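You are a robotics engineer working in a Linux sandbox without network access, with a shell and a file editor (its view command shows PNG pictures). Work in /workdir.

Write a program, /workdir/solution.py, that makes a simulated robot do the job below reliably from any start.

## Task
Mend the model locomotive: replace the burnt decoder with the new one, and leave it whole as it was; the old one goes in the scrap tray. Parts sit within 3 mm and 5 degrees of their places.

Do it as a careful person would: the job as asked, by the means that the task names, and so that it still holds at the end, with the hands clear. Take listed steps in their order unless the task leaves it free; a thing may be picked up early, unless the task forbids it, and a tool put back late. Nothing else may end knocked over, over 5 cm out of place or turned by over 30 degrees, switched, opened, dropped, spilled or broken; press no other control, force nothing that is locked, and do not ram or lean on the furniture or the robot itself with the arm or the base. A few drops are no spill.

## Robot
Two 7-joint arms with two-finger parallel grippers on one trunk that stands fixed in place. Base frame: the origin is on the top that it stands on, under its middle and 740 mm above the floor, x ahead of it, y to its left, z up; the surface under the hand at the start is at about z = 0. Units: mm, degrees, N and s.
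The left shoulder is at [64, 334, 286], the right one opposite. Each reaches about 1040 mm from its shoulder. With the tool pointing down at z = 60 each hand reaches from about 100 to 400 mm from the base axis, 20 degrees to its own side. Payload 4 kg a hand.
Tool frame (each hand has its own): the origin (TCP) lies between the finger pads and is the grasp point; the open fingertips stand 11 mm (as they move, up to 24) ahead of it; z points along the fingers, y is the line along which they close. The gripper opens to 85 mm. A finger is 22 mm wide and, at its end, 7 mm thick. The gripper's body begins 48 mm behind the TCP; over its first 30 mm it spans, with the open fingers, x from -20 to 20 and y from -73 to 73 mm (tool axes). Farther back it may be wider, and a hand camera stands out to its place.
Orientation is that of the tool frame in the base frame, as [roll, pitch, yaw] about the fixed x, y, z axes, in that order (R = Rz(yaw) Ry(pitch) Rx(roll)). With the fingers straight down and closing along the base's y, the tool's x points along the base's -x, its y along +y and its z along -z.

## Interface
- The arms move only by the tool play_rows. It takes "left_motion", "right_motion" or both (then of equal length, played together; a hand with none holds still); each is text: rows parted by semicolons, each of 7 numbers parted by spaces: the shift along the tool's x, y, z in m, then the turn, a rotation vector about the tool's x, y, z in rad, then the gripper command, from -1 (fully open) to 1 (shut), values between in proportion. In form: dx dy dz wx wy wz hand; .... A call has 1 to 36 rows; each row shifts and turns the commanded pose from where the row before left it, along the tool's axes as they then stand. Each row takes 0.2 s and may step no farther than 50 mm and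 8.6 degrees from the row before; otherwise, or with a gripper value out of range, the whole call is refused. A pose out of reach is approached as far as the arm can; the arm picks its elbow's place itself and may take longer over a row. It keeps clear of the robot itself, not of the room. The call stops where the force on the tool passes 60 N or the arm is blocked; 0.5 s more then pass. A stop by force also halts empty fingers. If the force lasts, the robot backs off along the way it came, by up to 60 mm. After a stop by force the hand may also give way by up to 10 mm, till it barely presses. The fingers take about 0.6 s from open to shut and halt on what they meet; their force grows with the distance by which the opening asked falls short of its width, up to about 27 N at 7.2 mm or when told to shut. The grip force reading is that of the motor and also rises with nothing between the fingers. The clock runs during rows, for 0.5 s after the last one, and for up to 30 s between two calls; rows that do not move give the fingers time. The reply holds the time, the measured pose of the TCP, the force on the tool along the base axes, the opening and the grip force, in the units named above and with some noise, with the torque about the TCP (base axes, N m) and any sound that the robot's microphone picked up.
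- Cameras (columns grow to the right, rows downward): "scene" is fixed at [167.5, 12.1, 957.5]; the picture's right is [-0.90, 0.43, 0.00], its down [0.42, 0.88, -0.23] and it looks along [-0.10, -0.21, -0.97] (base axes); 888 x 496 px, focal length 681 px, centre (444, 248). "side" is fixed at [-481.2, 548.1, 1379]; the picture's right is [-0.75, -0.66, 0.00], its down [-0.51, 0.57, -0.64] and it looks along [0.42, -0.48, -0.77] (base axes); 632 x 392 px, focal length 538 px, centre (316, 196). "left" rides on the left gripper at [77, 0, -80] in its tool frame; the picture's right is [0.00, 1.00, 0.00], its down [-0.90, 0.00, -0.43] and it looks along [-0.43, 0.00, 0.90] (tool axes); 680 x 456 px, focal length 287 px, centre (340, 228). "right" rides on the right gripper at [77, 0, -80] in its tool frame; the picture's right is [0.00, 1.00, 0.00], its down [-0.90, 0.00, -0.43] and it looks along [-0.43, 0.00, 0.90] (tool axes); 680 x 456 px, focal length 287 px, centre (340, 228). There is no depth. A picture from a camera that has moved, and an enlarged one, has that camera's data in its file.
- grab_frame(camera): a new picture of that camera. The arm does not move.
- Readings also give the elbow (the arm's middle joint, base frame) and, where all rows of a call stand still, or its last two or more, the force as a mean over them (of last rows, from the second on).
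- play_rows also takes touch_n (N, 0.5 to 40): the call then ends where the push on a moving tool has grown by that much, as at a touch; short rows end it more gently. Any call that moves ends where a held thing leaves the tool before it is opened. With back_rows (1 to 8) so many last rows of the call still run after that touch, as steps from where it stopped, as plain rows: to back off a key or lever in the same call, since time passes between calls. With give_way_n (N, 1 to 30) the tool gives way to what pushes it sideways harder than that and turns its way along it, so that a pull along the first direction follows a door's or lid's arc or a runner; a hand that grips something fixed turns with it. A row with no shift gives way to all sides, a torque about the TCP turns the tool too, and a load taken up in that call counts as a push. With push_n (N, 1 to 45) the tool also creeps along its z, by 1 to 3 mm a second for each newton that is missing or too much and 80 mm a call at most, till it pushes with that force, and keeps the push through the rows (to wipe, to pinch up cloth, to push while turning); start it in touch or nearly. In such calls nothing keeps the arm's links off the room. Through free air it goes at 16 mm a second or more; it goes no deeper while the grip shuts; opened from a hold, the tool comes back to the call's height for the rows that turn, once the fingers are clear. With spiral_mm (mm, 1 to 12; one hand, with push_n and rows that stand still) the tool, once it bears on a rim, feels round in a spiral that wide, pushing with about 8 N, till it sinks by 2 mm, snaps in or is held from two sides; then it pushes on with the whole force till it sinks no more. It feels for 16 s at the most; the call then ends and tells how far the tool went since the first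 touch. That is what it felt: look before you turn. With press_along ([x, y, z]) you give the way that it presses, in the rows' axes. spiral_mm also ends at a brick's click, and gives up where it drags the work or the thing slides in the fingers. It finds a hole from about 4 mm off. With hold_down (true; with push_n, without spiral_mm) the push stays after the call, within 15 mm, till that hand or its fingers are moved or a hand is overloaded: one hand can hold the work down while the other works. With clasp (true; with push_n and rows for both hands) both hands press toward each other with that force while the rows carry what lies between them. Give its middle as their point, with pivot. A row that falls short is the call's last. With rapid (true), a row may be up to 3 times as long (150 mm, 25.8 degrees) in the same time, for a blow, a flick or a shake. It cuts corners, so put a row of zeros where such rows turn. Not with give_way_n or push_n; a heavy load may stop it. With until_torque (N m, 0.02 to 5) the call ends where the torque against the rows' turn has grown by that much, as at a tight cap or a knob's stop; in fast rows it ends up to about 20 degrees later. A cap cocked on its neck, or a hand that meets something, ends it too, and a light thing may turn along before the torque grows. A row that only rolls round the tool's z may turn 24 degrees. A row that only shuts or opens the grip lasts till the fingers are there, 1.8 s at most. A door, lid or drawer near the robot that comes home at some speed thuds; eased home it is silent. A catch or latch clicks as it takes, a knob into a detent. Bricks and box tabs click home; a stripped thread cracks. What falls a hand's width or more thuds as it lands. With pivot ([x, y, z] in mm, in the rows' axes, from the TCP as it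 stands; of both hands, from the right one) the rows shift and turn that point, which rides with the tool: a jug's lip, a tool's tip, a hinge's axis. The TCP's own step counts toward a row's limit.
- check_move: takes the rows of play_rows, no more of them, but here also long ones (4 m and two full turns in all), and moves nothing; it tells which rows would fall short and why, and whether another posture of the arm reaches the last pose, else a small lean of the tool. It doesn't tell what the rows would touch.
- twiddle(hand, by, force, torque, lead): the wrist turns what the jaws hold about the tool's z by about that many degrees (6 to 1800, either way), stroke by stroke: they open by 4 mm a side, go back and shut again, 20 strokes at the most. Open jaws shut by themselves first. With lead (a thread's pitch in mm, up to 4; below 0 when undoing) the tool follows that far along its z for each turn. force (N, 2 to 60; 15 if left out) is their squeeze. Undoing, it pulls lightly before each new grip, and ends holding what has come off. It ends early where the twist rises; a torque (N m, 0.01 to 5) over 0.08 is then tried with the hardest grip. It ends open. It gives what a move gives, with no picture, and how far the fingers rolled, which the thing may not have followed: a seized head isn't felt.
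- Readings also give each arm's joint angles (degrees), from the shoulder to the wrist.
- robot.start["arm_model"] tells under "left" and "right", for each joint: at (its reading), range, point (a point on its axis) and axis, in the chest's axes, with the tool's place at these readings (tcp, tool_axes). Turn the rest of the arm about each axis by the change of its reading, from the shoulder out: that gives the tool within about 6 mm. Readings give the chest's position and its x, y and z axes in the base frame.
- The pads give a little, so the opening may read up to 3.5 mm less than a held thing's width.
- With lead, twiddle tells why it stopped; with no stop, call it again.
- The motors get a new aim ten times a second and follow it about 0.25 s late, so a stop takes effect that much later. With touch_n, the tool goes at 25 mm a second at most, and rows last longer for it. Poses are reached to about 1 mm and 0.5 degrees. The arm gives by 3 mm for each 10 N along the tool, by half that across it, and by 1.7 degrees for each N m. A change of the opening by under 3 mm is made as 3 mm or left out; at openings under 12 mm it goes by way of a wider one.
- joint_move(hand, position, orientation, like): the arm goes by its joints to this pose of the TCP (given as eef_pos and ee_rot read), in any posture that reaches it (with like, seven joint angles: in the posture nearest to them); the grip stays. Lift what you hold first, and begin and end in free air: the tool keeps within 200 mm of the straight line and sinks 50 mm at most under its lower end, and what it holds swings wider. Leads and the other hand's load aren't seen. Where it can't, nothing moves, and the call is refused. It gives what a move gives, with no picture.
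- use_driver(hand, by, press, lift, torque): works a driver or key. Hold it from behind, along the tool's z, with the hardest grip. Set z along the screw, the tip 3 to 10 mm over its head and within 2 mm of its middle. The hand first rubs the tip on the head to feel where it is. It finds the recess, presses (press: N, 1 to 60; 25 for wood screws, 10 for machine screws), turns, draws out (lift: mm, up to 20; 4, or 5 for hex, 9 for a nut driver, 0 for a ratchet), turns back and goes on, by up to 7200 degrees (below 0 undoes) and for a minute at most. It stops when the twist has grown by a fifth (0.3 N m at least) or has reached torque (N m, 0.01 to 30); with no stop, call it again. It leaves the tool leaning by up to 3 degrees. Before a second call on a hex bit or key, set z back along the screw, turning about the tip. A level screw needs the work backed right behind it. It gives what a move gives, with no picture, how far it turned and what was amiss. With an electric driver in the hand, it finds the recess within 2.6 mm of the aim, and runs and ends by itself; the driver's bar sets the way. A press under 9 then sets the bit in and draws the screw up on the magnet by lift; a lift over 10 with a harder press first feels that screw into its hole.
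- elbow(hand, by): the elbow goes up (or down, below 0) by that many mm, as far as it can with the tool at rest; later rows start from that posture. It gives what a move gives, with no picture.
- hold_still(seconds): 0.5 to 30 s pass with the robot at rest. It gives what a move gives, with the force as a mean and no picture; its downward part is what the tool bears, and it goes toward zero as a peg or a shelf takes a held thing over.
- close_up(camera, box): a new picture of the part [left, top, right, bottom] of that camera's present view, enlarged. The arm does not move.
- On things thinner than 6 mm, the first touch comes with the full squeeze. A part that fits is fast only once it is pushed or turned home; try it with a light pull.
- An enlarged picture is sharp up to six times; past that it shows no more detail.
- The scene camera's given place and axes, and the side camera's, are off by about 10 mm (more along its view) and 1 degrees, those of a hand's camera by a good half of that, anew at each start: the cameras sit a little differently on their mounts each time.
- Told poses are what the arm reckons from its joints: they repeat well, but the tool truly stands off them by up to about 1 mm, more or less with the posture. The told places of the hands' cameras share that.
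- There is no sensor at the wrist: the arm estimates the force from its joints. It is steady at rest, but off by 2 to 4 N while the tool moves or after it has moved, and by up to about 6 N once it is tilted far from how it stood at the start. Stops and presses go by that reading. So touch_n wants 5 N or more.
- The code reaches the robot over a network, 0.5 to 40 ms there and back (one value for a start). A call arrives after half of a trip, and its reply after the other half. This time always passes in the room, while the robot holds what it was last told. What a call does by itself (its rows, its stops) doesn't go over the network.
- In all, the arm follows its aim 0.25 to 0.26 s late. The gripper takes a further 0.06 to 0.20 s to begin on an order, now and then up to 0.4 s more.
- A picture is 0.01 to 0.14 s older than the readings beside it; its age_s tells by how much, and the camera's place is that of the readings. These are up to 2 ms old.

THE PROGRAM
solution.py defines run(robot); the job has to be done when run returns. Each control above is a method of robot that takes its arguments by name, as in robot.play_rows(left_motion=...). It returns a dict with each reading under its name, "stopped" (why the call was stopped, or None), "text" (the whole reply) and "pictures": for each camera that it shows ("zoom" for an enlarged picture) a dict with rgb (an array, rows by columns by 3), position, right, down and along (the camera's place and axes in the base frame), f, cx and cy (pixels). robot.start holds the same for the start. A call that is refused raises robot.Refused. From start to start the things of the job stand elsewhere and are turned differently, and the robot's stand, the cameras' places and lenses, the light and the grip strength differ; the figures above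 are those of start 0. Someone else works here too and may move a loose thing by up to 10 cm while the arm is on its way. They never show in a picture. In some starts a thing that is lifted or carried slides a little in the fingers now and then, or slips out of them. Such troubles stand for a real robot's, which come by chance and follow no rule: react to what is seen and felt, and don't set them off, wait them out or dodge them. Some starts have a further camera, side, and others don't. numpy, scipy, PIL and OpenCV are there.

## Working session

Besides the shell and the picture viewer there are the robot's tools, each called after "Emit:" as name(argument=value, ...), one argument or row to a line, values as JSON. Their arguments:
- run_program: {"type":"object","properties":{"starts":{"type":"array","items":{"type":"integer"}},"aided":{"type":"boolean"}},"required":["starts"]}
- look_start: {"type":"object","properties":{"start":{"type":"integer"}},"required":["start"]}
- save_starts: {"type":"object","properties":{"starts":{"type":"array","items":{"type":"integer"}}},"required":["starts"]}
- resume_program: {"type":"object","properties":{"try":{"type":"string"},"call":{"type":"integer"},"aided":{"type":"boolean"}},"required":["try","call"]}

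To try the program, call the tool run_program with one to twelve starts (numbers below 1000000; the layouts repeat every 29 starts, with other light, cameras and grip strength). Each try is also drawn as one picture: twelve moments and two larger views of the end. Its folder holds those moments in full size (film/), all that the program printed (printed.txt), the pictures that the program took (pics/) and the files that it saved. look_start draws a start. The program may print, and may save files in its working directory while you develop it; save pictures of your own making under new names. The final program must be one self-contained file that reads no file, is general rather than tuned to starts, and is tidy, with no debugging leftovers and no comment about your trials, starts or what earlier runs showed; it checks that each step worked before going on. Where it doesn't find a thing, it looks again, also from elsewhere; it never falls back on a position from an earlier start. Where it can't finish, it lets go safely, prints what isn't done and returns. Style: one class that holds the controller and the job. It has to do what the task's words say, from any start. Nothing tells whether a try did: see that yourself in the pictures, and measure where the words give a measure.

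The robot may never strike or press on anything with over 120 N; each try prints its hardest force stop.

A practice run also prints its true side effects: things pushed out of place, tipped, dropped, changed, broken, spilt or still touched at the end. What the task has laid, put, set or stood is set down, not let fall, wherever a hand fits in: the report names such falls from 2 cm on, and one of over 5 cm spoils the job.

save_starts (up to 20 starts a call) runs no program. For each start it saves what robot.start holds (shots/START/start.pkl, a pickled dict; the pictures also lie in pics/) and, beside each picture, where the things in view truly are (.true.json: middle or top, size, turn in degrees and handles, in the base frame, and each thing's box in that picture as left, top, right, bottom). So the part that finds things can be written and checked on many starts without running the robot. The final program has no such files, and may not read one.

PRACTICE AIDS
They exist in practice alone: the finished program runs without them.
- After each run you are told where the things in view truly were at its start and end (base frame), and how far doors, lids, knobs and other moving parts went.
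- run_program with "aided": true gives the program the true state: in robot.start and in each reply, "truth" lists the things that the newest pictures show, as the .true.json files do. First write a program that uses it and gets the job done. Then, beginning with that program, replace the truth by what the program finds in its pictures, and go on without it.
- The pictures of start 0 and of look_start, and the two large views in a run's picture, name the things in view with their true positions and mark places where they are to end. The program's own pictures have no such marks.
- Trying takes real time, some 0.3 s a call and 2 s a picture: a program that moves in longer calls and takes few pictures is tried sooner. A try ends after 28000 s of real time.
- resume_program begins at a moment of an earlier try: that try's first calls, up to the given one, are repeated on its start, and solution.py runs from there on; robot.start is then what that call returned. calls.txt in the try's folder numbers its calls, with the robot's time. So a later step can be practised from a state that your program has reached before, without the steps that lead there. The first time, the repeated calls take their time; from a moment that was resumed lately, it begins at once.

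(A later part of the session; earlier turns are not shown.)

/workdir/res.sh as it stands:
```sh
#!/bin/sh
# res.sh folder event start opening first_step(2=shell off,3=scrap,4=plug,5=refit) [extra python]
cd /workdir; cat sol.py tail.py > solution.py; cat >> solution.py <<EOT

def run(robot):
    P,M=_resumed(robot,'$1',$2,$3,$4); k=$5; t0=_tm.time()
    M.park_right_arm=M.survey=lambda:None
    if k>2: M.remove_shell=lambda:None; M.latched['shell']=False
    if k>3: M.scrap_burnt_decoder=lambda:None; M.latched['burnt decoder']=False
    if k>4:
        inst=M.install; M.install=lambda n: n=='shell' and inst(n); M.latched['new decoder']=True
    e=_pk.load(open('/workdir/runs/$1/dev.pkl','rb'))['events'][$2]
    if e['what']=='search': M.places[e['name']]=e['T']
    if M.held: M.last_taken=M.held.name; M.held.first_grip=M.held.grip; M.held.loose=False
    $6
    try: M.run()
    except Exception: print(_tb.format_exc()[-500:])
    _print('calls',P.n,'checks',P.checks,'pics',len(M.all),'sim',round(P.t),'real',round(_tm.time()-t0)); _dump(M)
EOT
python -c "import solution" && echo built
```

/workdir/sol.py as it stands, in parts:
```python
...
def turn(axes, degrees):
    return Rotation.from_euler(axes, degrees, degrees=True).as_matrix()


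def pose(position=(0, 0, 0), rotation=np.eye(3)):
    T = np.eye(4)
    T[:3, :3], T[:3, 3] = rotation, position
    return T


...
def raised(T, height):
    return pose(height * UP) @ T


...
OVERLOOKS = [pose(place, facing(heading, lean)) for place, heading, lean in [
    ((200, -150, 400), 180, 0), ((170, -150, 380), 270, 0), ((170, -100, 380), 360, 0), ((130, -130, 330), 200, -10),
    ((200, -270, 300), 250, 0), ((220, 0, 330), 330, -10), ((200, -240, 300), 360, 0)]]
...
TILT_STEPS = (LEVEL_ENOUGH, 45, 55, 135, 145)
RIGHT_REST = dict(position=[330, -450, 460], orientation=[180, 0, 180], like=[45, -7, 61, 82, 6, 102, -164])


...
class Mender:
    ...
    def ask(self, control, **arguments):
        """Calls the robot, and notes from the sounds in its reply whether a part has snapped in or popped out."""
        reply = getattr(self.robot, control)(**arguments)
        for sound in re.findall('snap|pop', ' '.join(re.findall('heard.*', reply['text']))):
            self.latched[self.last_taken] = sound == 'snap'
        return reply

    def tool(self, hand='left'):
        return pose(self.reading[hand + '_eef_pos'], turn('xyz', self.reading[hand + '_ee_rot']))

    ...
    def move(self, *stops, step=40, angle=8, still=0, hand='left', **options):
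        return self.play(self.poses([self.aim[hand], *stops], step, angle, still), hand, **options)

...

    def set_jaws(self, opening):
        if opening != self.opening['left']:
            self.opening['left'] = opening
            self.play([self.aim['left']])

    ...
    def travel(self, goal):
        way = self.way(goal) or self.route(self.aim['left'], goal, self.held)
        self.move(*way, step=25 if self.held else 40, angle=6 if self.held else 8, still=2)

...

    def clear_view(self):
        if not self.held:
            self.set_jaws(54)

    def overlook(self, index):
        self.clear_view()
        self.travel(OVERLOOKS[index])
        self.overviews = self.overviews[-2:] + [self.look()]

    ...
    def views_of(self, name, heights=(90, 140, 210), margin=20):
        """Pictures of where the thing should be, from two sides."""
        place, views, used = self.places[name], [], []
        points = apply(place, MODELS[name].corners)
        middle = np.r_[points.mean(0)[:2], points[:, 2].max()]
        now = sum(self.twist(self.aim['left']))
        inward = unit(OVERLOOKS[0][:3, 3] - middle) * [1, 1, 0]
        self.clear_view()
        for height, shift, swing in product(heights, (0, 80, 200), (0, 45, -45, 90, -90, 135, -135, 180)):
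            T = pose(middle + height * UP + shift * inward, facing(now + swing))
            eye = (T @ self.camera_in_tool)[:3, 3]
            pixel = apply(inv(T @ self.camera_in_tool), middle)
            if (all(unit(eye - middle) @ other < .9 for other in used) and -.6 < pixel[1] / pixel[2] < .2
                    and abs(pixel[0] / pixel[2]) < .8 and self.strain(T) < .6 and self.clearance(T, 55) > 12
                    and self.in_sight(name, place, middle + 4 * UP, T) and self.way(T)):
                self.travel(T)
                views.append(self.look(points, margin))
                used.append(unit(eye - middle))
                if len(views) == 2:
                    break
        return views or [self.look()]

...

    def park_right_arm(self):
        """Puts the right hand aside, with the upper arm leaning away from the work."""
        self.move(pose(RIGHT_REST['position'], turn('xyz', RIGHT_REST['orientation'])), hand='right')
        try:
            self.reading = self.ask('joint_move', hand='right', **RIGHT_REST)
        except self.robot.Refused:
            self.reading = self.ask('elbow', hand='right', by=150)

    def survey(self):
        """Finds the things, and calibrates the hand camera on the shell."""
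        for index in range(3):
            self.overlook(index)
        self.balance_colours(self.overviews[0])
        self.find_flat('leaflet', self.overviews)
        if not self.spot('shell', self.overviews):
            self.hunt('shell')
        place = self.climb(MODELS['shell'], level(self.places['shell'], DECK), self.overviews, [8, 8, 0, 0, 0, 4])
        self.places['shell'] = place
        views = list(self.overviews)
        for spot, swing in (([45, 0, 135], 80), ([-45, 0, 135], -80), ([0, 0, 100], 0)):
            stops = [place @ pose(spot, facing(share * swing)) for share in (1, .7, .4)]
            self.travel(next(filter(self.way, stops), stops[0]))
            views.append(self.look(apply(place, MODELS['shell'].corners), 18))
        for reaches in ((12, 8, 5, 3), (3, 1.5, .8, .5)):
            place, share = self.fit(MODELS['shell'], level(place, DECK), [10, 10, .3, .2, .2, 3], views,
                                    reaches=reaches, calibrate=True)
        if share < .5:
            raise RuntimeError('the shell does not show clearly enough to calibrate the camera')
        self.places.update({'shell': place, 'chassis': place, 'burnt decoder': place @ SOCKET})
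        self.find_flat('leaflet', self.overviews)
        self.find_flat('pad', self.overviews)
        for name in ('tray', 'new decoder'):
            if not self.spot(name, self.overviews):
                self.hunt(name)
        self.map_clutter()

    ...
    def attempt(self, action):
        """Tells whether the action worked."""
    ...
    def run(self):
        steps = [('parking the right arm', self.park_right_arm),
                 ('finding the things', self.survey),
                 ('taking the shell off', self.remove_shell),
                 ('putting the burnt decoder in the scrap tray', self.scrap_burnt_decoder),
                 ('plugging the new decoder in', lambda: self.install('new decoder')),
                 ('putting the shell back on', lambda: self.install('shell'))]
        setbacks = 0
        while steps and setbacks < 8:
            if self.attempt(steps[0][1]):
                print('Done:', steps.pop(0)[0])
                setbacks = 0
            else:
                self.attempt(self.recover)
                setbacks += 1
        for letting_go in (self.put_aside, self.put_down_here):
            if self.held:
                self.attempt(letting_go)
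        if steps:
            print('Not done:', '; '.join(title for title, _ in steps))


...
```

```bash
cd /workdir && python - <<'E'
s=open('sol.py').read()
def rep(old,new):
    global s
    assert s.count(old)==1,(s.count(old),old)
    s=s.replace(old,new)
rep("""RIGHT_REST = dict(position=[330, -450, 460], orientation=[180, 0, 180], like=[45, -7, 61, 82, 6, 102, -164])
""","""# The poses in which the hands rest, each with a roomy posture of its arm.
RESTS = {'left': dict(position=[170, -150, 380], orientation=[180, 0, -90], like=[83, 25, 11, 61, -5, 94, 17]),
         'right': dict(position=[330, -450, 460], orientation=[180, 0, 180], like=[45, -7, 61, 82, 6, 102, -164])}
""")
a=s.index("    def park_right_arm"); b=s.index("    def survey")
s=s[:a]+'''    def park_right_arm(self):
        """Puts the right hand aside, if possible with the upper arm leaning away from the work."""
        self.move(pose(RESTS['right']['position'], turn('xyz', RESTS['right']['orientation'])), hand='right')
        self.attempt(lambda: self.rest('right'))

'''+s[b:]
rep("""    def set_jaws(self, opening):""",'''    def rest(self, hand):
        """Lifts an empty hand over the things and takes the arm by its joints to its usual posture."""
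        self.move(raised(self.aim[hand], max(0, 320 - self.aim[hand][2, 3])), hand=hand)
        self.reading = self.ask('joint_move', hand=hand, **RESTS[hand])
        self.aim[hand] = self.tool(hand)

    def set_jaws(self, opening):''')
rep("""    def clear_view(self):
        if not self.held:
            self.set_jaws(54)
""","""    def get_ready_to_look(self):
        \"\"\"Opens the empty fingers out of the camera's way, and undoes a flip of the wrist.\"\"\"
        if not self.held:
            self.set_jaws(54)
            if self.reading['left_joint angles'][5] < 0:
                self.attempt(lambda: self.rest('left'))
""")
rep("""        self.clear_view()
        self.travel(OVERLOOKS[index])""","""        self.get_ready_to_look()
        self.travel(OVERLOOKS[index])""")
rep("""        place, views, used = self.places[name], [], []
""","""        self.get_ready_to_look()
        place, views, used = self.places[name], [], []
""")
rep("""        self.clear_view()
        for height, shift""","""        for height, shift""")
rep("""                self.attempt(self.recover)
                setbacks += 1
""","""                self.attempt(self.recover)
                setbacks += 1
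                if setbacks % 2 == 0 and not self.held:
                    self.attempt(lambda: self.rest('left'))
""")
open('sol.py','w').write(s)
E
awk 'length>120' sol.py; grep -n clear_view sol.py tail.py
./res.sh 025_start13 11 13 0 2 "M.latched['shell']=False; del M.places['shell']; M.rest('right')"
```

```text
built
```

Emit:
resume_program(
  try="025_start13",
  call=35,
  aided=true,
)

```text
start 13: the program ran to its end; ended at 409 s after 228 calls; force stops 0; side effects: none; picture: runs/051_start13/film.png
truly, at the start (base frame, mm): new decoder middle [254.0, -288.0, 10.0], turned 112.0 degrees; locomotive shell middle [180.0, -219.0, 79.0], turned -90.0 degrees; scrap top [75.0, -128.0, 4.0], turned -82.0 degrees; locomotive leaflet middle [415.0, -275.0, 133.0], turned -93.0 degrees; locomotive chassis middle [180.0, -220.0, 46.0], turned -90.0 degrees
truly, at the end (base frame, mm): locomotive shell middle [180.0, -219.0, 79.0], turned -90.0 degrees; burnt decoder middle [44.0, -131.0, 14.0], turned -15.0 degrees; scrap top [43.0, -131.0, 4.0], turned -74.0 degrees; locomotive chassis middle [180.0, -219.0, 46.0], turned -90.0 degrees; scrap tray middle [43.0, -131.0, 11.0], turned -74.0 degrees; locomotive leaflet middle [415.0, -275.0, 133.0], turned -93.0 degrees; antistatic pad middle [159.0, -55.0, 6.0], turned -90.0 degrees; blue plug middle [178.0, 80.0, 7.0], turned -90.0 degrees; blue lead middle [65.0, 109.0, 3.0]; blue plug middle [178.0, 138.0, 7.0], turned -90.0 degrees
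calls 228 checks 68 pics 48 sim 409 real 600
```

```bash
cd /workdir && cat mk.sh && ./mk.sh && wc -l sol.py solution.py
```

```text
#!/bin/sh
cd /workdir && cat sol.py tail.py > solution.py && python -c "import solution" && echo built
built
  1333 sol.py
  1439 solution.py
  2772 total
```

```bash
cd /workdir && sed -n 1,460p sol.py
```

```text
"""Mends the model locomotive: shell off, burnt decoder into the scrap tray, new decoder in, shell on again.

The left arm does the work and finds everything with its hand camera, by fitting box models of the things to the
pictures. Poses are 4 x 4 matrices in the base frame; units are mm, degrees and N.
"""
import re
from functools import cache
from itertools import islice, product
from types import SimpleNamespace as Bag

import cv2
import numpy as np
from numpy.linalg import inv, norm
from scipy.spatial.transform import Rotation

UP = np.array([0., 0., 1.])


# Geometry

def unit(v):
    return v / (norm(v, axis=-1, keepdims=True) + 1e-12)


def wrap(angle):
    return (angle + 180) % 360 - 180


def turn(axes, degrees):
    return Rotation.from_euler(axes, degrees, degrees=True).as_matrix()


def pose(position=(0, 0, 0), rotation=np.eye(3)):
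    T = np.eye(4)
    T[:3, :3], T[:3, 3] = rotation, position
    return T


def facing(heading, lean=0):
    """The tool pointing down, its camera side toward heading, and leaning to that side."""
    return turn('ZYX', [heading, lean, 180])


def apply(T, points):
    return np.asarray(points, float) @ T[:3, :3].T + T[:3, 3]


def raised(T, height):
    return pose(height * UP) @ T


def level(T, height):
    return pose([*T[:2, 3], height], turn('z', np.degrees(np.arctan2(T[1, 0], T[0, 0]))))


def nudged(T, step, axes=np.eye(3)):
    """T shifted (mm) and turned (degrees) about its own origin, along the given axes."""
    rotation = Rotation.from_rotvec(axes @ step[3:], degrees=True).as_matrix()
    return pose(T[:3, 3] + axes @ step[:3], rotation @ T[:3, :3])


def apart(a, b):
    """Distance and angle between two poses."""
    return norm(a[:3, 3] - b[:3, 3]), np.degrees(Rotation.from_matrix(a[:3, :3].T @ b[:3, :3]).magnitude())


def slant(direction):
    """Angle between a unit vector and straight up."""
    return np.degrees(np.arccos(np.clip(direction[2], -1, 1)))


def boxes(*ranges):
    return np.array([np.transpose(r) for r in ranges], float)


def column(x, y, radius, top):
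    """Ranges of three boxes that stand in for an upright cylinder."""
    halves = radius * np.array([(1, .4), (.72, .72), (.4, 1)])
    return [[(x - a, x + a), (y - b, y + b), (0, top)] for a, b in halves]


def corners(some_boxes):
    return np.array([point for box in some_boxes for point in product(*box.T)])


def centroid(some_boxes):
    return np.average(some_boxes.mean(1), axis=0, weights=np.ptp(some_boxes, axis=1).prod(1))


def box_distance(some_boxes, points):
    """Distance from each point to the nearest box; below 0 inside."""
    out = abs(points[:, None] - some_boxes.mean(1)) - (some_boxes[:, 1] - some_boxes[:, 0]) / 2
    return (norm(out.clip(0), axis=2) + out.max(2).clip(max=0)).min(1)


def ray_hits(some_boxes, T, eye, rays):
    """How far each ray goes to each of the boxes, whose frame has the pose T; infinite where it misses."""
    ends = (some_boxes - (eye - T[:3, 3]) @ T[:3, :3]) / ((rays @ T[:3, :3])[:, None, None] + 1e-12)
    near, far = ends.min(2).max(2), ends.max(2).min(2)
    return np.where((near <= far) & (near > 0), near, np.inf)


def project(view, T, points):
    """Pixels and depths of points whose frame has the pose T in the camera's."""
    local = apply(T, points)
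    depth = np.maximum(local[..., 2], 1)
    return view.centre + view.f * local[..., :2] / depth[..., None], depth


def sample(image, pixels):
    return cv2.remap(image, pixels.astype(np.float32), None, cv2.INTER_LINEAR, borderMode=cv2.BORDER_REPLICATE)


# The things and the hand

def model(parts, mark, rests=((0, 0),), creased=()):
    """A thing made of boxes (colour, x range, y range, z range, edge radius; a flat disc has None for it).

    mark is the part by whose colour it is spotted, and creased are the colours on which the edges between two faces
    show. rests are the ways in which it can lie (roll, pitch). The model lists points along all edges, each with the
    normals of the two faces that meet there.
    """
    solid = boxes(*[part[1:4] for part in parts])
    spacing = max(1, np.ptp(solid[0], axis=0).max() / 30)
    rows = []
    for index, (box, (*_, radius)) in enumerate(zip(solid, parts)):
        middle, size = box.mean(0), box[1] - box[0]
        if radius is None:
            spokes = [turn('z', angle)[:, 0] for angle in range(0, 360, 10)]
            rows += [[*middle + size * (spoke + UP) / 2, *UP, *spoke, 0, index] for spoke in spokes]
            continue
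        for axis, a, b in product(range(3), (-1, 1), (-1, 1)):
            along, first, second = np.roll(np.eye(3), -axis, 0) * [[1], [a], [b]]
            length = max(0, size[axis] - 2 * radius - 1)
            count = int(length / spacing) + 1
            for place in length * ((np.arange(count) + .5) / count - .5):
                rows.append([*middle + size * (first + second) / 2 + place * along, *first, *second, radius, index])
    rows = np.array(rows)
    return Bag(colours=[part[0] for part in parts], mark=mark, creased=creased, rests=[turn('xy', r) for r in rests],
               boxes=solid, corners=corners(solid), size=np.ptp(corners(solid)),
               discs=[index for index, part in enumerate(parts) if part[4] is None],
               points=rows[:, :3], first=rows[:, 3:6], second=rows[:, 6:9], radius=rows[:, 9:10],
               part=rows[:, 10].astype(int))


# Shell and chassis share one frame: the middle of the deck, x toward the nose. A decoder's x points to its orange end.
DECK = 51
SOCKET = pose([20.1, 0, 13.35])
HOMES = {'shell': pose([-.5, 0, 0]), 'new decoder': SOCKET, 'burnt decoder': SOCKET}
DECODER_PARTS = [('blue', (-14.9, 8), (-8.9, 8.9), (-2.8, 9.9), 0), ('orange', (8, 14.95), (-9, 9), (-2.9, 10.5), 1),
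                 ('gold', (-11, 1), (-1.5, 1.5), (-10, -2.8), .5), ('gold', (6.2, 11.6), (-1.5, 1.5), (-10, -2.8), .5)]
DECODER_WAYS = dict(mark=1, rests=[(0, 0), (42, 0), (-42, 0), (90, 0), (-90, 0), (180, 0), (0, 90), (0, -90)],
                    creased=('blue', 'orange'))
MODELS = {
    'shell': model([('orange', (-19.5, 65.15), (-19, 19), (0, 37.5), 1.5),
                    ('orange', (-65.3, -19.5), (-27, 27), (0, 54.6), 1),
                    ('grey', (-65.65, -19.2), (-27.9, 27.9), (54.6, 57), .5),
                    ('grey', (35.2, 41.3), (-3.05, 3.05), (37.5, 50.7), 2),
                    ('grey', (65.15, 65.45), (-12.2, 12.2), (7, 32.8), 0)],
                   mark=0, rests=[(0, 0), (90, 0), (-90, 0), (0, -90), (180, 6)]),
    'chassis': model([('green', (-8, 52), (-14, 14), (1.7, 1.9), 0),
                      ('orange', (41, 49), (-4, 4), (1.9, 2.4), None)], mark=0),
    'tray': model([('grey', (-41.3, 41.3), (-36.3, 36.3), (0, 21), 1)], mark=0),
    'new decoder': model(DECODER_PARTS, **DECODER_WAYS),
    'burnt decoder': model(DECODER_PARTS + [('sooty', (-11.8, 5), (-8.4, 8.4), (9.9, 10), None)], **DECODER_WAYS),
}
SOLIDS = {name: thing.boxes for name, thing in MODELS.items()} | {
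    'chassis': boxes([(-116, 116), (-38, 38), (-51, -40)], [(-108, 108), (-28, 28), (-40, -36)],
                     [(-116, 116), (-19, 19), (-40, -32)], [(-97, 97), (-18, 18), (-32, -7)],
                     [(-76, 76), (-28, 28), (-32, 0)], [(-8, 52), (-14, 14), (0, 2)], [(5, 34), (-4.5, 4.5), (0, 10)],
                     [(-50, -20), (-11, 11), (0, 22)], [(-20, -9), (-8, 8), (0, 20)],
                     [(57, 63), (-16, 16), (0, 8)], [(-63, -57), (-24, 24), (0, 8)]),
    'tray': boxes([(-42, 42), (-37, 37), (0, 4)], [(-43, -38), (-38, 38), (0, 22)], [(38, 43), (-38, 38), (0, 22)],
                  [(-43, 43), (-38, -33), (0, 22)], [(-43, 43), (33, 38), (0, 22)]),
    'pad': boxes([(-30, 30), (-22, 22), (0, 12)]),
    'leaflet': boxes([(0, 100), (-212, 212), (0, 297)]),
    'robot': boxes(*column(0, 0, 47, 105), *column(-35, 0, 30, 900),
                   *column(60, -330, 46, 600), *column(60, 330, 46, 340)),
}
LEAFLET_SLOPE = pose(rotation=turn('y', 26.8))

# Where the fingers may take a thing: (spot, how far the tips reach past it, heading, width, cost).
DECODER_HOLDS = [((0, 0, 3.5), 5, 0, 18, 0), ((0, 0, 3.5), 5, 90, 30, 2)]
HOLDS = {'new decoder': DECODER_HOLDS, 'burnt decoder': DECODER_HOLDS,
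         'shell': [((3, 0, 19), 15, 0, 38, 0), ((50, 0, 22), 10, 0, 38, 12),
                   ((-42, 0, 42), 10, 0, 55, 10), ((-42.4, 0, 51.5), 7, 90, 46, 12)]}

# How a thing is pressed home: from what height, with what force, and above what height a touch counts as one on a
# rim, for each go.
PRESSING = {'new decoder': (10, 17, (4, 4, 4)), 'shell': (12, 30, (10, 6, 6))}

# What flat things look like from above: patches of (colour, height, x range, y range, weight), and yaws to try.
TEMPLATES = {
    'tray': ([('grey', 14, (-42, 42), (-37, 37), 2.9), ('grey', 14, (-52, 52), (-47, 47), -2.9)], range(0, 180, 3)),
    'pad': ([('pink', 10, (-30, 30), (-22, 22), 2.1), ('pink', 10, (-40, 40), (-32, 32), -2.1)], range(0, 180, 2)),
    'leaflet': ([('paper', 2, (1, 7), (-210, 210), .6), ('table', 0, (-7, -1), (-210, 210), .6),
                 ('paper', 2, (1, 7), (214, 240), -.1), ('paper', 2, (1, 7), (-240, -214), -.1)], range(-45, 46)),
}

# Colours by their red-blue (a) and green (b) shares, once the picture is balanced on the table.
TABLE_COLOUR = np.array([.29, .337, .374])
COLOURS = {
    'orange': lambda a, b: (a > .19) & (b < .1 * a) & (b > -.55 * a),
    'gold': lambda a, b: (a > .15) & (b > .33 * a) & (b < 2 * a),
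    'blue': lambda a, b: (a < -.06) & (b < .02) & (a + 2 * b < -.15) & (b > a),
    'green': lambda a, b: (b > .06) & (b > 2 * abs(a + .02)),
    'pink': lambda a, b: (a > .04) & (b < -.08) & (b < -1.1 * a),
    'grey': lambda a, b: (abs(a + .03) < .032) & (abs(b) < .04),
    'sooty': lambda a, b: (abs(a - .06) < .12) & (abs(b) < .06),
    'paper': lambda a, b: (abs(a - .035) < .04) & (abs(b) < .06),
    'table': lambda a, b: (abs(a + .095) < .033) & (abs(b - .015) < .035),
}
DULL = ('grey', 'sooty')

# The table in front of the robot in cells, and the places from which the left hand overlooks it.
CELL = 2
GRID = np.stack(np.meshgrid(np.arange(-40, 540, CELL), np.arange(-540, 180, CELL)), -1).astype(float)
OVERLOOKS = [pose(place, facing(heading, lean)) for place, heading, lean in [
    ((200, -150, 400), 180, 0), ((170, -150, 380), 270, 0), ((170, -100, 380), 360, 0), ((130, -130, 330), 200, -10),
    ((200, -270, 300), 250, 0), ((220, 0, 330), 330, -10), ((200, -240, 300), 360, 0)]]
HUB = (180, -140)
RELEASE = 7
MOST_LEAN = 52
# A thing can be pressed home if it tilts this little in the hand; one that has fallen over gets there by steps.
LEVEL_ENOUGH = 21
TILT_STEPS = (LEVEL_ENOUGH, 45, 55, 135, 145)
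# The poses in which the hands rest, each with a roomy posture of its arm.
RESTS = {'left': dict(position=[170, -150, 380], orientation=[180, 0, -90], like=[83, 25, 11, 61, -5, 94, 17]),
         'right': dict(position=[330, -450, 460], orientation=[180, 0, 180], like=[45, -7, 61, 82, 6, 102, -164])}


def finger_length(width):
    """How far the fingertips stand ahead of the TCP at this opening."""
    return .92 * np.sqrt(57.15 ** 2 - (width / 2 - 4.9) ** 2) - 28.6


def finger_boxes(width):
    """What the fingers may hide from the hand camera."""
    half, tip = width / 2, finger_length(width)
    one = boxes([(-11.5, 11.5), (half - .3, half + 7.5), (tip - 38, tip + .5)],
                [(-14, 14), (half + 6, half + 16), (tip - 55, tip - 11)], [(-20, 20), (half, 73), (-80, tip - 37)])
    return np.concatenate([one, np.sort(one * [1, -1, 1], axis=1)])


@cache
def hand_spheres(width):
    """The hand, its camera and the wrist as spheres (x, y, z, radius) in the tool frame."""
    half, tip = width / 2, finger_length(width)
    links = [(half + y, tip - z, r) for y, z, r in ((7, 17, 7), (10, 30, 8), (10, 46, 13), (26, 52, 10))]
    links += [(55 + width / 14, -63 - width / 4, 14), (45 + width / 5, -50, 14), (20, -62, 14)]
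    finger = [(x, half + y, tip - z, 0) for x, y, z in product(np.linspace(-11, 11, 7), (0, 7.5), (0, 5, 12, 20, 30))]
    finger += [(x, *link) for x in (-7, 7) for link in links]
    body = [(0, 0, z, 50) for z in range(-98, -340, -30)] + [(77, 0, -85, 30), (50, 0, -100, 30), (45, 0, -185, 50)]
    return np.concatenate([finger, np.multiply(finger, [1, -1, 1, 1]), body])


def own_gap(T):
    """How far a hand at that pose is from the robot's trunk and the columns of its arms."""
    spheres = hand_spheres(40)
    return np.min(box_distance(SOLIDS['robot'], apply(T, spheres[:, :3])) - spheres[:, 3])


@cache
def fitting_grasps(name):
    """All ways in which the hand fits round the thing. A grasp's grip is the pose of the thing in the tool frame."""
    grasps = []
    for (spot, depth, heading, width, cost), flip, lean in product(HOLDS[name], (0, 180), range(-180, 180, 10)):
        rotation, spheres = facing(heading + flip, lean), hand_spheres(width + 4)
        tool = pose(spot - rotation[:, 2] * (finger_length(width) - depth), rotation)
        if np.min(box_distance(SOLIDS[name], apply(tool, spheres[:, :3])) - spheres[:, 3]) > .8:
            grasps.append(Bag(grip=inv(tool), spot=spot, width=width, cost=cost, central=cost < 5))
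    return grasps


def tilt_in_hand(grasp):
    return slant(-grasp.grip[:3, 2])


def resting(thing, rotation, spot, floor):
    """The pose of a thing that lies so turned on a floor of that height."""
    return pose([*spot[:2], floor - (thing.corners @ rotation[2]).min()], rotation)


class Mender:
    """The controller and the job. A step that goes wrong raises RuntimeError and is begun again from a fresh look."""

    def __init__(self, robot):
        self.robot = robot
        self.reading = robot.start
        self.aim = {hand: self.tool(hand) for hand in ('left', 'right')}
        self.opening = {'left': 85, 'right': 85}
        self.shoulder = np.array(robot.start['arm_model']['left']['point'][0][:2])
        self.camera_in_tool = inv(self.tool()) @ self.told_camera(robot.start['pictures']['left'])
        self.mount_error = np.zeros(6)
        self.balance = None
        self.overviews = []
        self.places = {'robot': np.eye(4)}
        self.clutter = {}
        self.bare = np.zeros(GRID.shape[:2], np.uint8)
        self.held = None
        self.last_taken = None
        self.latched = {'shell': True, 'burnt decoder': True, 'new decoder': False}
        self.mishaps = []

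    # Moving

    def ask(self, control, **arguments):
        """Calls the robot, and notes from the sounds in its reply whether a part has snapped in or popped out."""
        reply = getattr(self.robot, control)(**arguments)
        for sound in re.findall('snap|pop', ' '.join(re.findall('heard.*', reply['text']))):
            self.latched[self.last_taken] = sound == 'snap'
        return reply

    def tool(self, hand='left'):
        return pose(self.reading[hand + '_eef_pos'], turn('xyz', self.reading[hand + '_ee_rot']))

    def width(self):
        return self.reading['left_gripper_width']

    def twist(self, T):
        """The heading, counted from the middle of the left wrist's range, and the heading of that middle."""
        middle = np.degrees(np.arctan2(*(T[:2, 3] - self.shoulder)[::-1])) - 5
        return wrap(np.degrees(np.arctan2(T[1, 1], T[0, 1])) + 90 - middle), middle

    def glide(self, start, goal, step, angle):
        """Poses on the straight way to the goal, turning the way round that the wrist allows."""
        first, last = sum(self.twist(start)), sum(self.twist(goal))
        begin = turn('z', -first) @ start[:3, :3]
        tilt = Rotation.from_matrix(begin.T @ turn('z', -last) @ goal[:3, :3]).as_rotvec(degrees=True)
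        count = int(max(apart(start, goal)[0] / step, (abs(last - first) + norm(tilt)) / angle)) + 1
        return [pose(start[:3, 3] + share * (goal - start)[:3, 3], turn('z', first + share * (last - first)) @ begin
                     @ Rotation.from_rotvec(share * tilt, degrees=True).as_matrix())
                for share in np.arange(1, count + 1) / count]

    def poses(self, way, step, angle, still):
        """A pose for each row along the way, with so many rows at rest at its end."""
        legs = [(a, b) for a, b in zip(way, way[1:]) if max(apart(a, b)) > .01]
        return [T for a, b in legs for T in self.glide(a, b, step, angle)] + [way[-1]] * still

    def rows(self, poses, hand='left', openings=None):
        steps = [inv(a) @ b for a, b in zip([self.aim[hand]] + poses, poses)]
        rows = [(*step[:3, 3] / 1000, *Rotation.from_matrix(step[:3, :3]).as_rotvec(), 1 - opening / 42.5)
                for step, opening in zip(steps, openings or [self.opening[hand]] * len(steps))]
        return '; '.join(' '.join('%.7f' % value for value in row) for row in rows)

    def play(self, poses, hand='left', openings=None, **options):
        """Takes the hand through the poses. Tells whether a touch that was asked for ended that early."""
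        for first in range(0, len(poses), 36):
            batch = poses[first:first + 36]
            self.reading = self.ask('play_rows', **{hand + '_motion': self.rows(batch, hand, openings)}, **options)
            self.aim[hand] = batch[-1]
            text, stopped = self.reading['text'], self.reading['stopped']
            distance, angle = apart(self.tool(hand), batch[-1])
            held_up = 'out of reach' in text or (not options and (distance > 6 or angle > 2.5))
            if stopped or held_up or 'spiral_mm' in options:
                self.aim[hand] = self.tool(hand)
                if 'as much as was asked' in text or 'spiral_mm' in options:
                    return True
                if 'left the tool' not in text:
                    self.mishaps.append(poses[-1])
                raise RuntimeError(stopped or 'the arm fell short of its aim')
        return False

    def move(self, *stops, step=40, angle=8, still=0, hand='left', **options):
        return self.play(self.poses([self.aim[hand], *stops], step, angle, still), hand, **options)

    def settle(self, goal):
        """Brings the tool to a goal close by, in free air, correcting for the friction in the joints."""
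        self.move(goal, step=5, angle=2, still=1)
        for _ in range(3):
            miss = (goal - self.tool())[:3, 3]
            if norm(miss * [1, 1, .5]) < .7:
                break
            self.move(pose(.6 * miss) @ self.aim['left'], still=1)

    def back_off(self, goal, step):
        """Draws the tool out of a contact, and takes up the aim anew, which pressing may have shifted."""
        self.move(goal, step=step, angle=2, still=2, touch_n=40)
        self.aim['left'] = self.tool()

    def rest(self, hand):
        """Lifts an empty hand over the things and takes the arm by its joints to its usual posture."""
        self.move(raised(self.aim[hand], max(0, 320 - self.aim[hand][2, 3])), hand=hand)
        self.reading = self.ask('joint_move', hand=hand, **RESTS[hand])
        self.aim[hand] = self.tool(hand)

    def set_jaws(self, opening):
        if opening != self.opening['left']:
            self.opening['left'] = opening
            self.play([self.aim['left']])

    # Keeping clear

    def distance(self, points, skip=()):
        """How far each point is from the table, the known things and the clutter."""
        gaps = [box_distance(SOLIDS[name], apply(inv(place), points))
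                for name, place in self.places.items() if name not in skip]
        cells = (points[None, :, :2] - GRID[0, 0]) / CELL
        gaps += [np.maximum(sample(gap, cells)[0], points[:, 2] - height) for height, gap in self.clutter.items()]
        return np.min([points[:, 2]] + gaps, axis=0)

    def clearance(self, T, width, skip=()):
        spheres = hand_spheres(width)
        return np.min(self.distance(apply(T, spheres[:, :3]), skip) - spheres[:, 3])

    def in_sight(self, name, place, point, tool):
        """Whether nothing else stands between the camera of a hand at that pose and a point of the thing."""
        ray = np.linspace(point, (tool @ self.camera_in_tool)[:3, 3], 30)[2:]
        return self.distance(ray[box_distance(SOLIDS[name], apply(inv(place), ray)) > 0], {name}).min() > 3

    def is_clear(self, T, load, margin, sag=0):
        """Whether the hand and its load keep that far from all but the robot, even if the load sags by that share."""
        if not load:
            return self.clearance(T, self.width(), {'robot'}) > margin
        points = apply(T @ load.grip, MODELS[load.name].points[::7])
        points -= sag * min(np.ptp(points[:, 2]), 60) * UP
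        hand = self.clearance(T, load.width, {load.name, 'robot'})
        return min(hand, self.distance(points, {load.name}).min()) > margin

    def route(self, start, goal, load, detours=(False, True)):
        """Up, across and down to the goal, no higher than it takes to keep clear even if the load sags.

        Where the hand would swing against the robot itself, it goes by way of the hub and makes its turn there.
        """
        for height, detour in product(range(90, 420, 15), detours):
            first, last = (raised(T, max(0, height - T[2, 3])) for T in (start, goal))
            least = min(0, own_gap(first), own_gap(last)) - 1
            way = [first] + [pose([*HUB, T[2, 3]], T[:3, :3]) for T in (first, last) if detour] + [last]
            poses = [last, first] + self.poses(way, 15, 10, 0)
            if all(self.is_clear(T, load, 12, .5) and own_gap(T) > least for T in poses):
                return way + [goal]
        raise RuntimeError('there is no clear way')

    def way(self, *stops, grasp=None):
        """The corners of a way to these poses in turn that the arm can follow, or None.

        An empty hand takes the grasp, if one is given, at the first stop; a load is put down at the next stop.
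        """
        if any(abs(self.twist(stop)[0]) > 168 for stop in stops):
            return None
        for detours in ((False, True), (True,)):
            way = [self.aim['left']]
            try:
                for stop, load in zip(stops, [self.held, None] if self.held else [None, grasp, None]):
                    way += self.route(way[-1], stop, load, detours)
                verdict = self.ask('check_move', left_motion=self.rows(self.poses(way, 300, 70, 1)))['text']
            except (RuntimeError, self.robot.Refused):
                break
            if 'every row is in reach' in verdict:
                return way
            if 'would meet' not in verdict:
                break
        return None

    def travel(self, goal):
        way = self.way(goal) or self.route(self.aim['left'], goal, self.held)
        self.move(*way, step=25 if self.held else 40, angle=6 if self.held else 8, still=2)

    # Pictures
```

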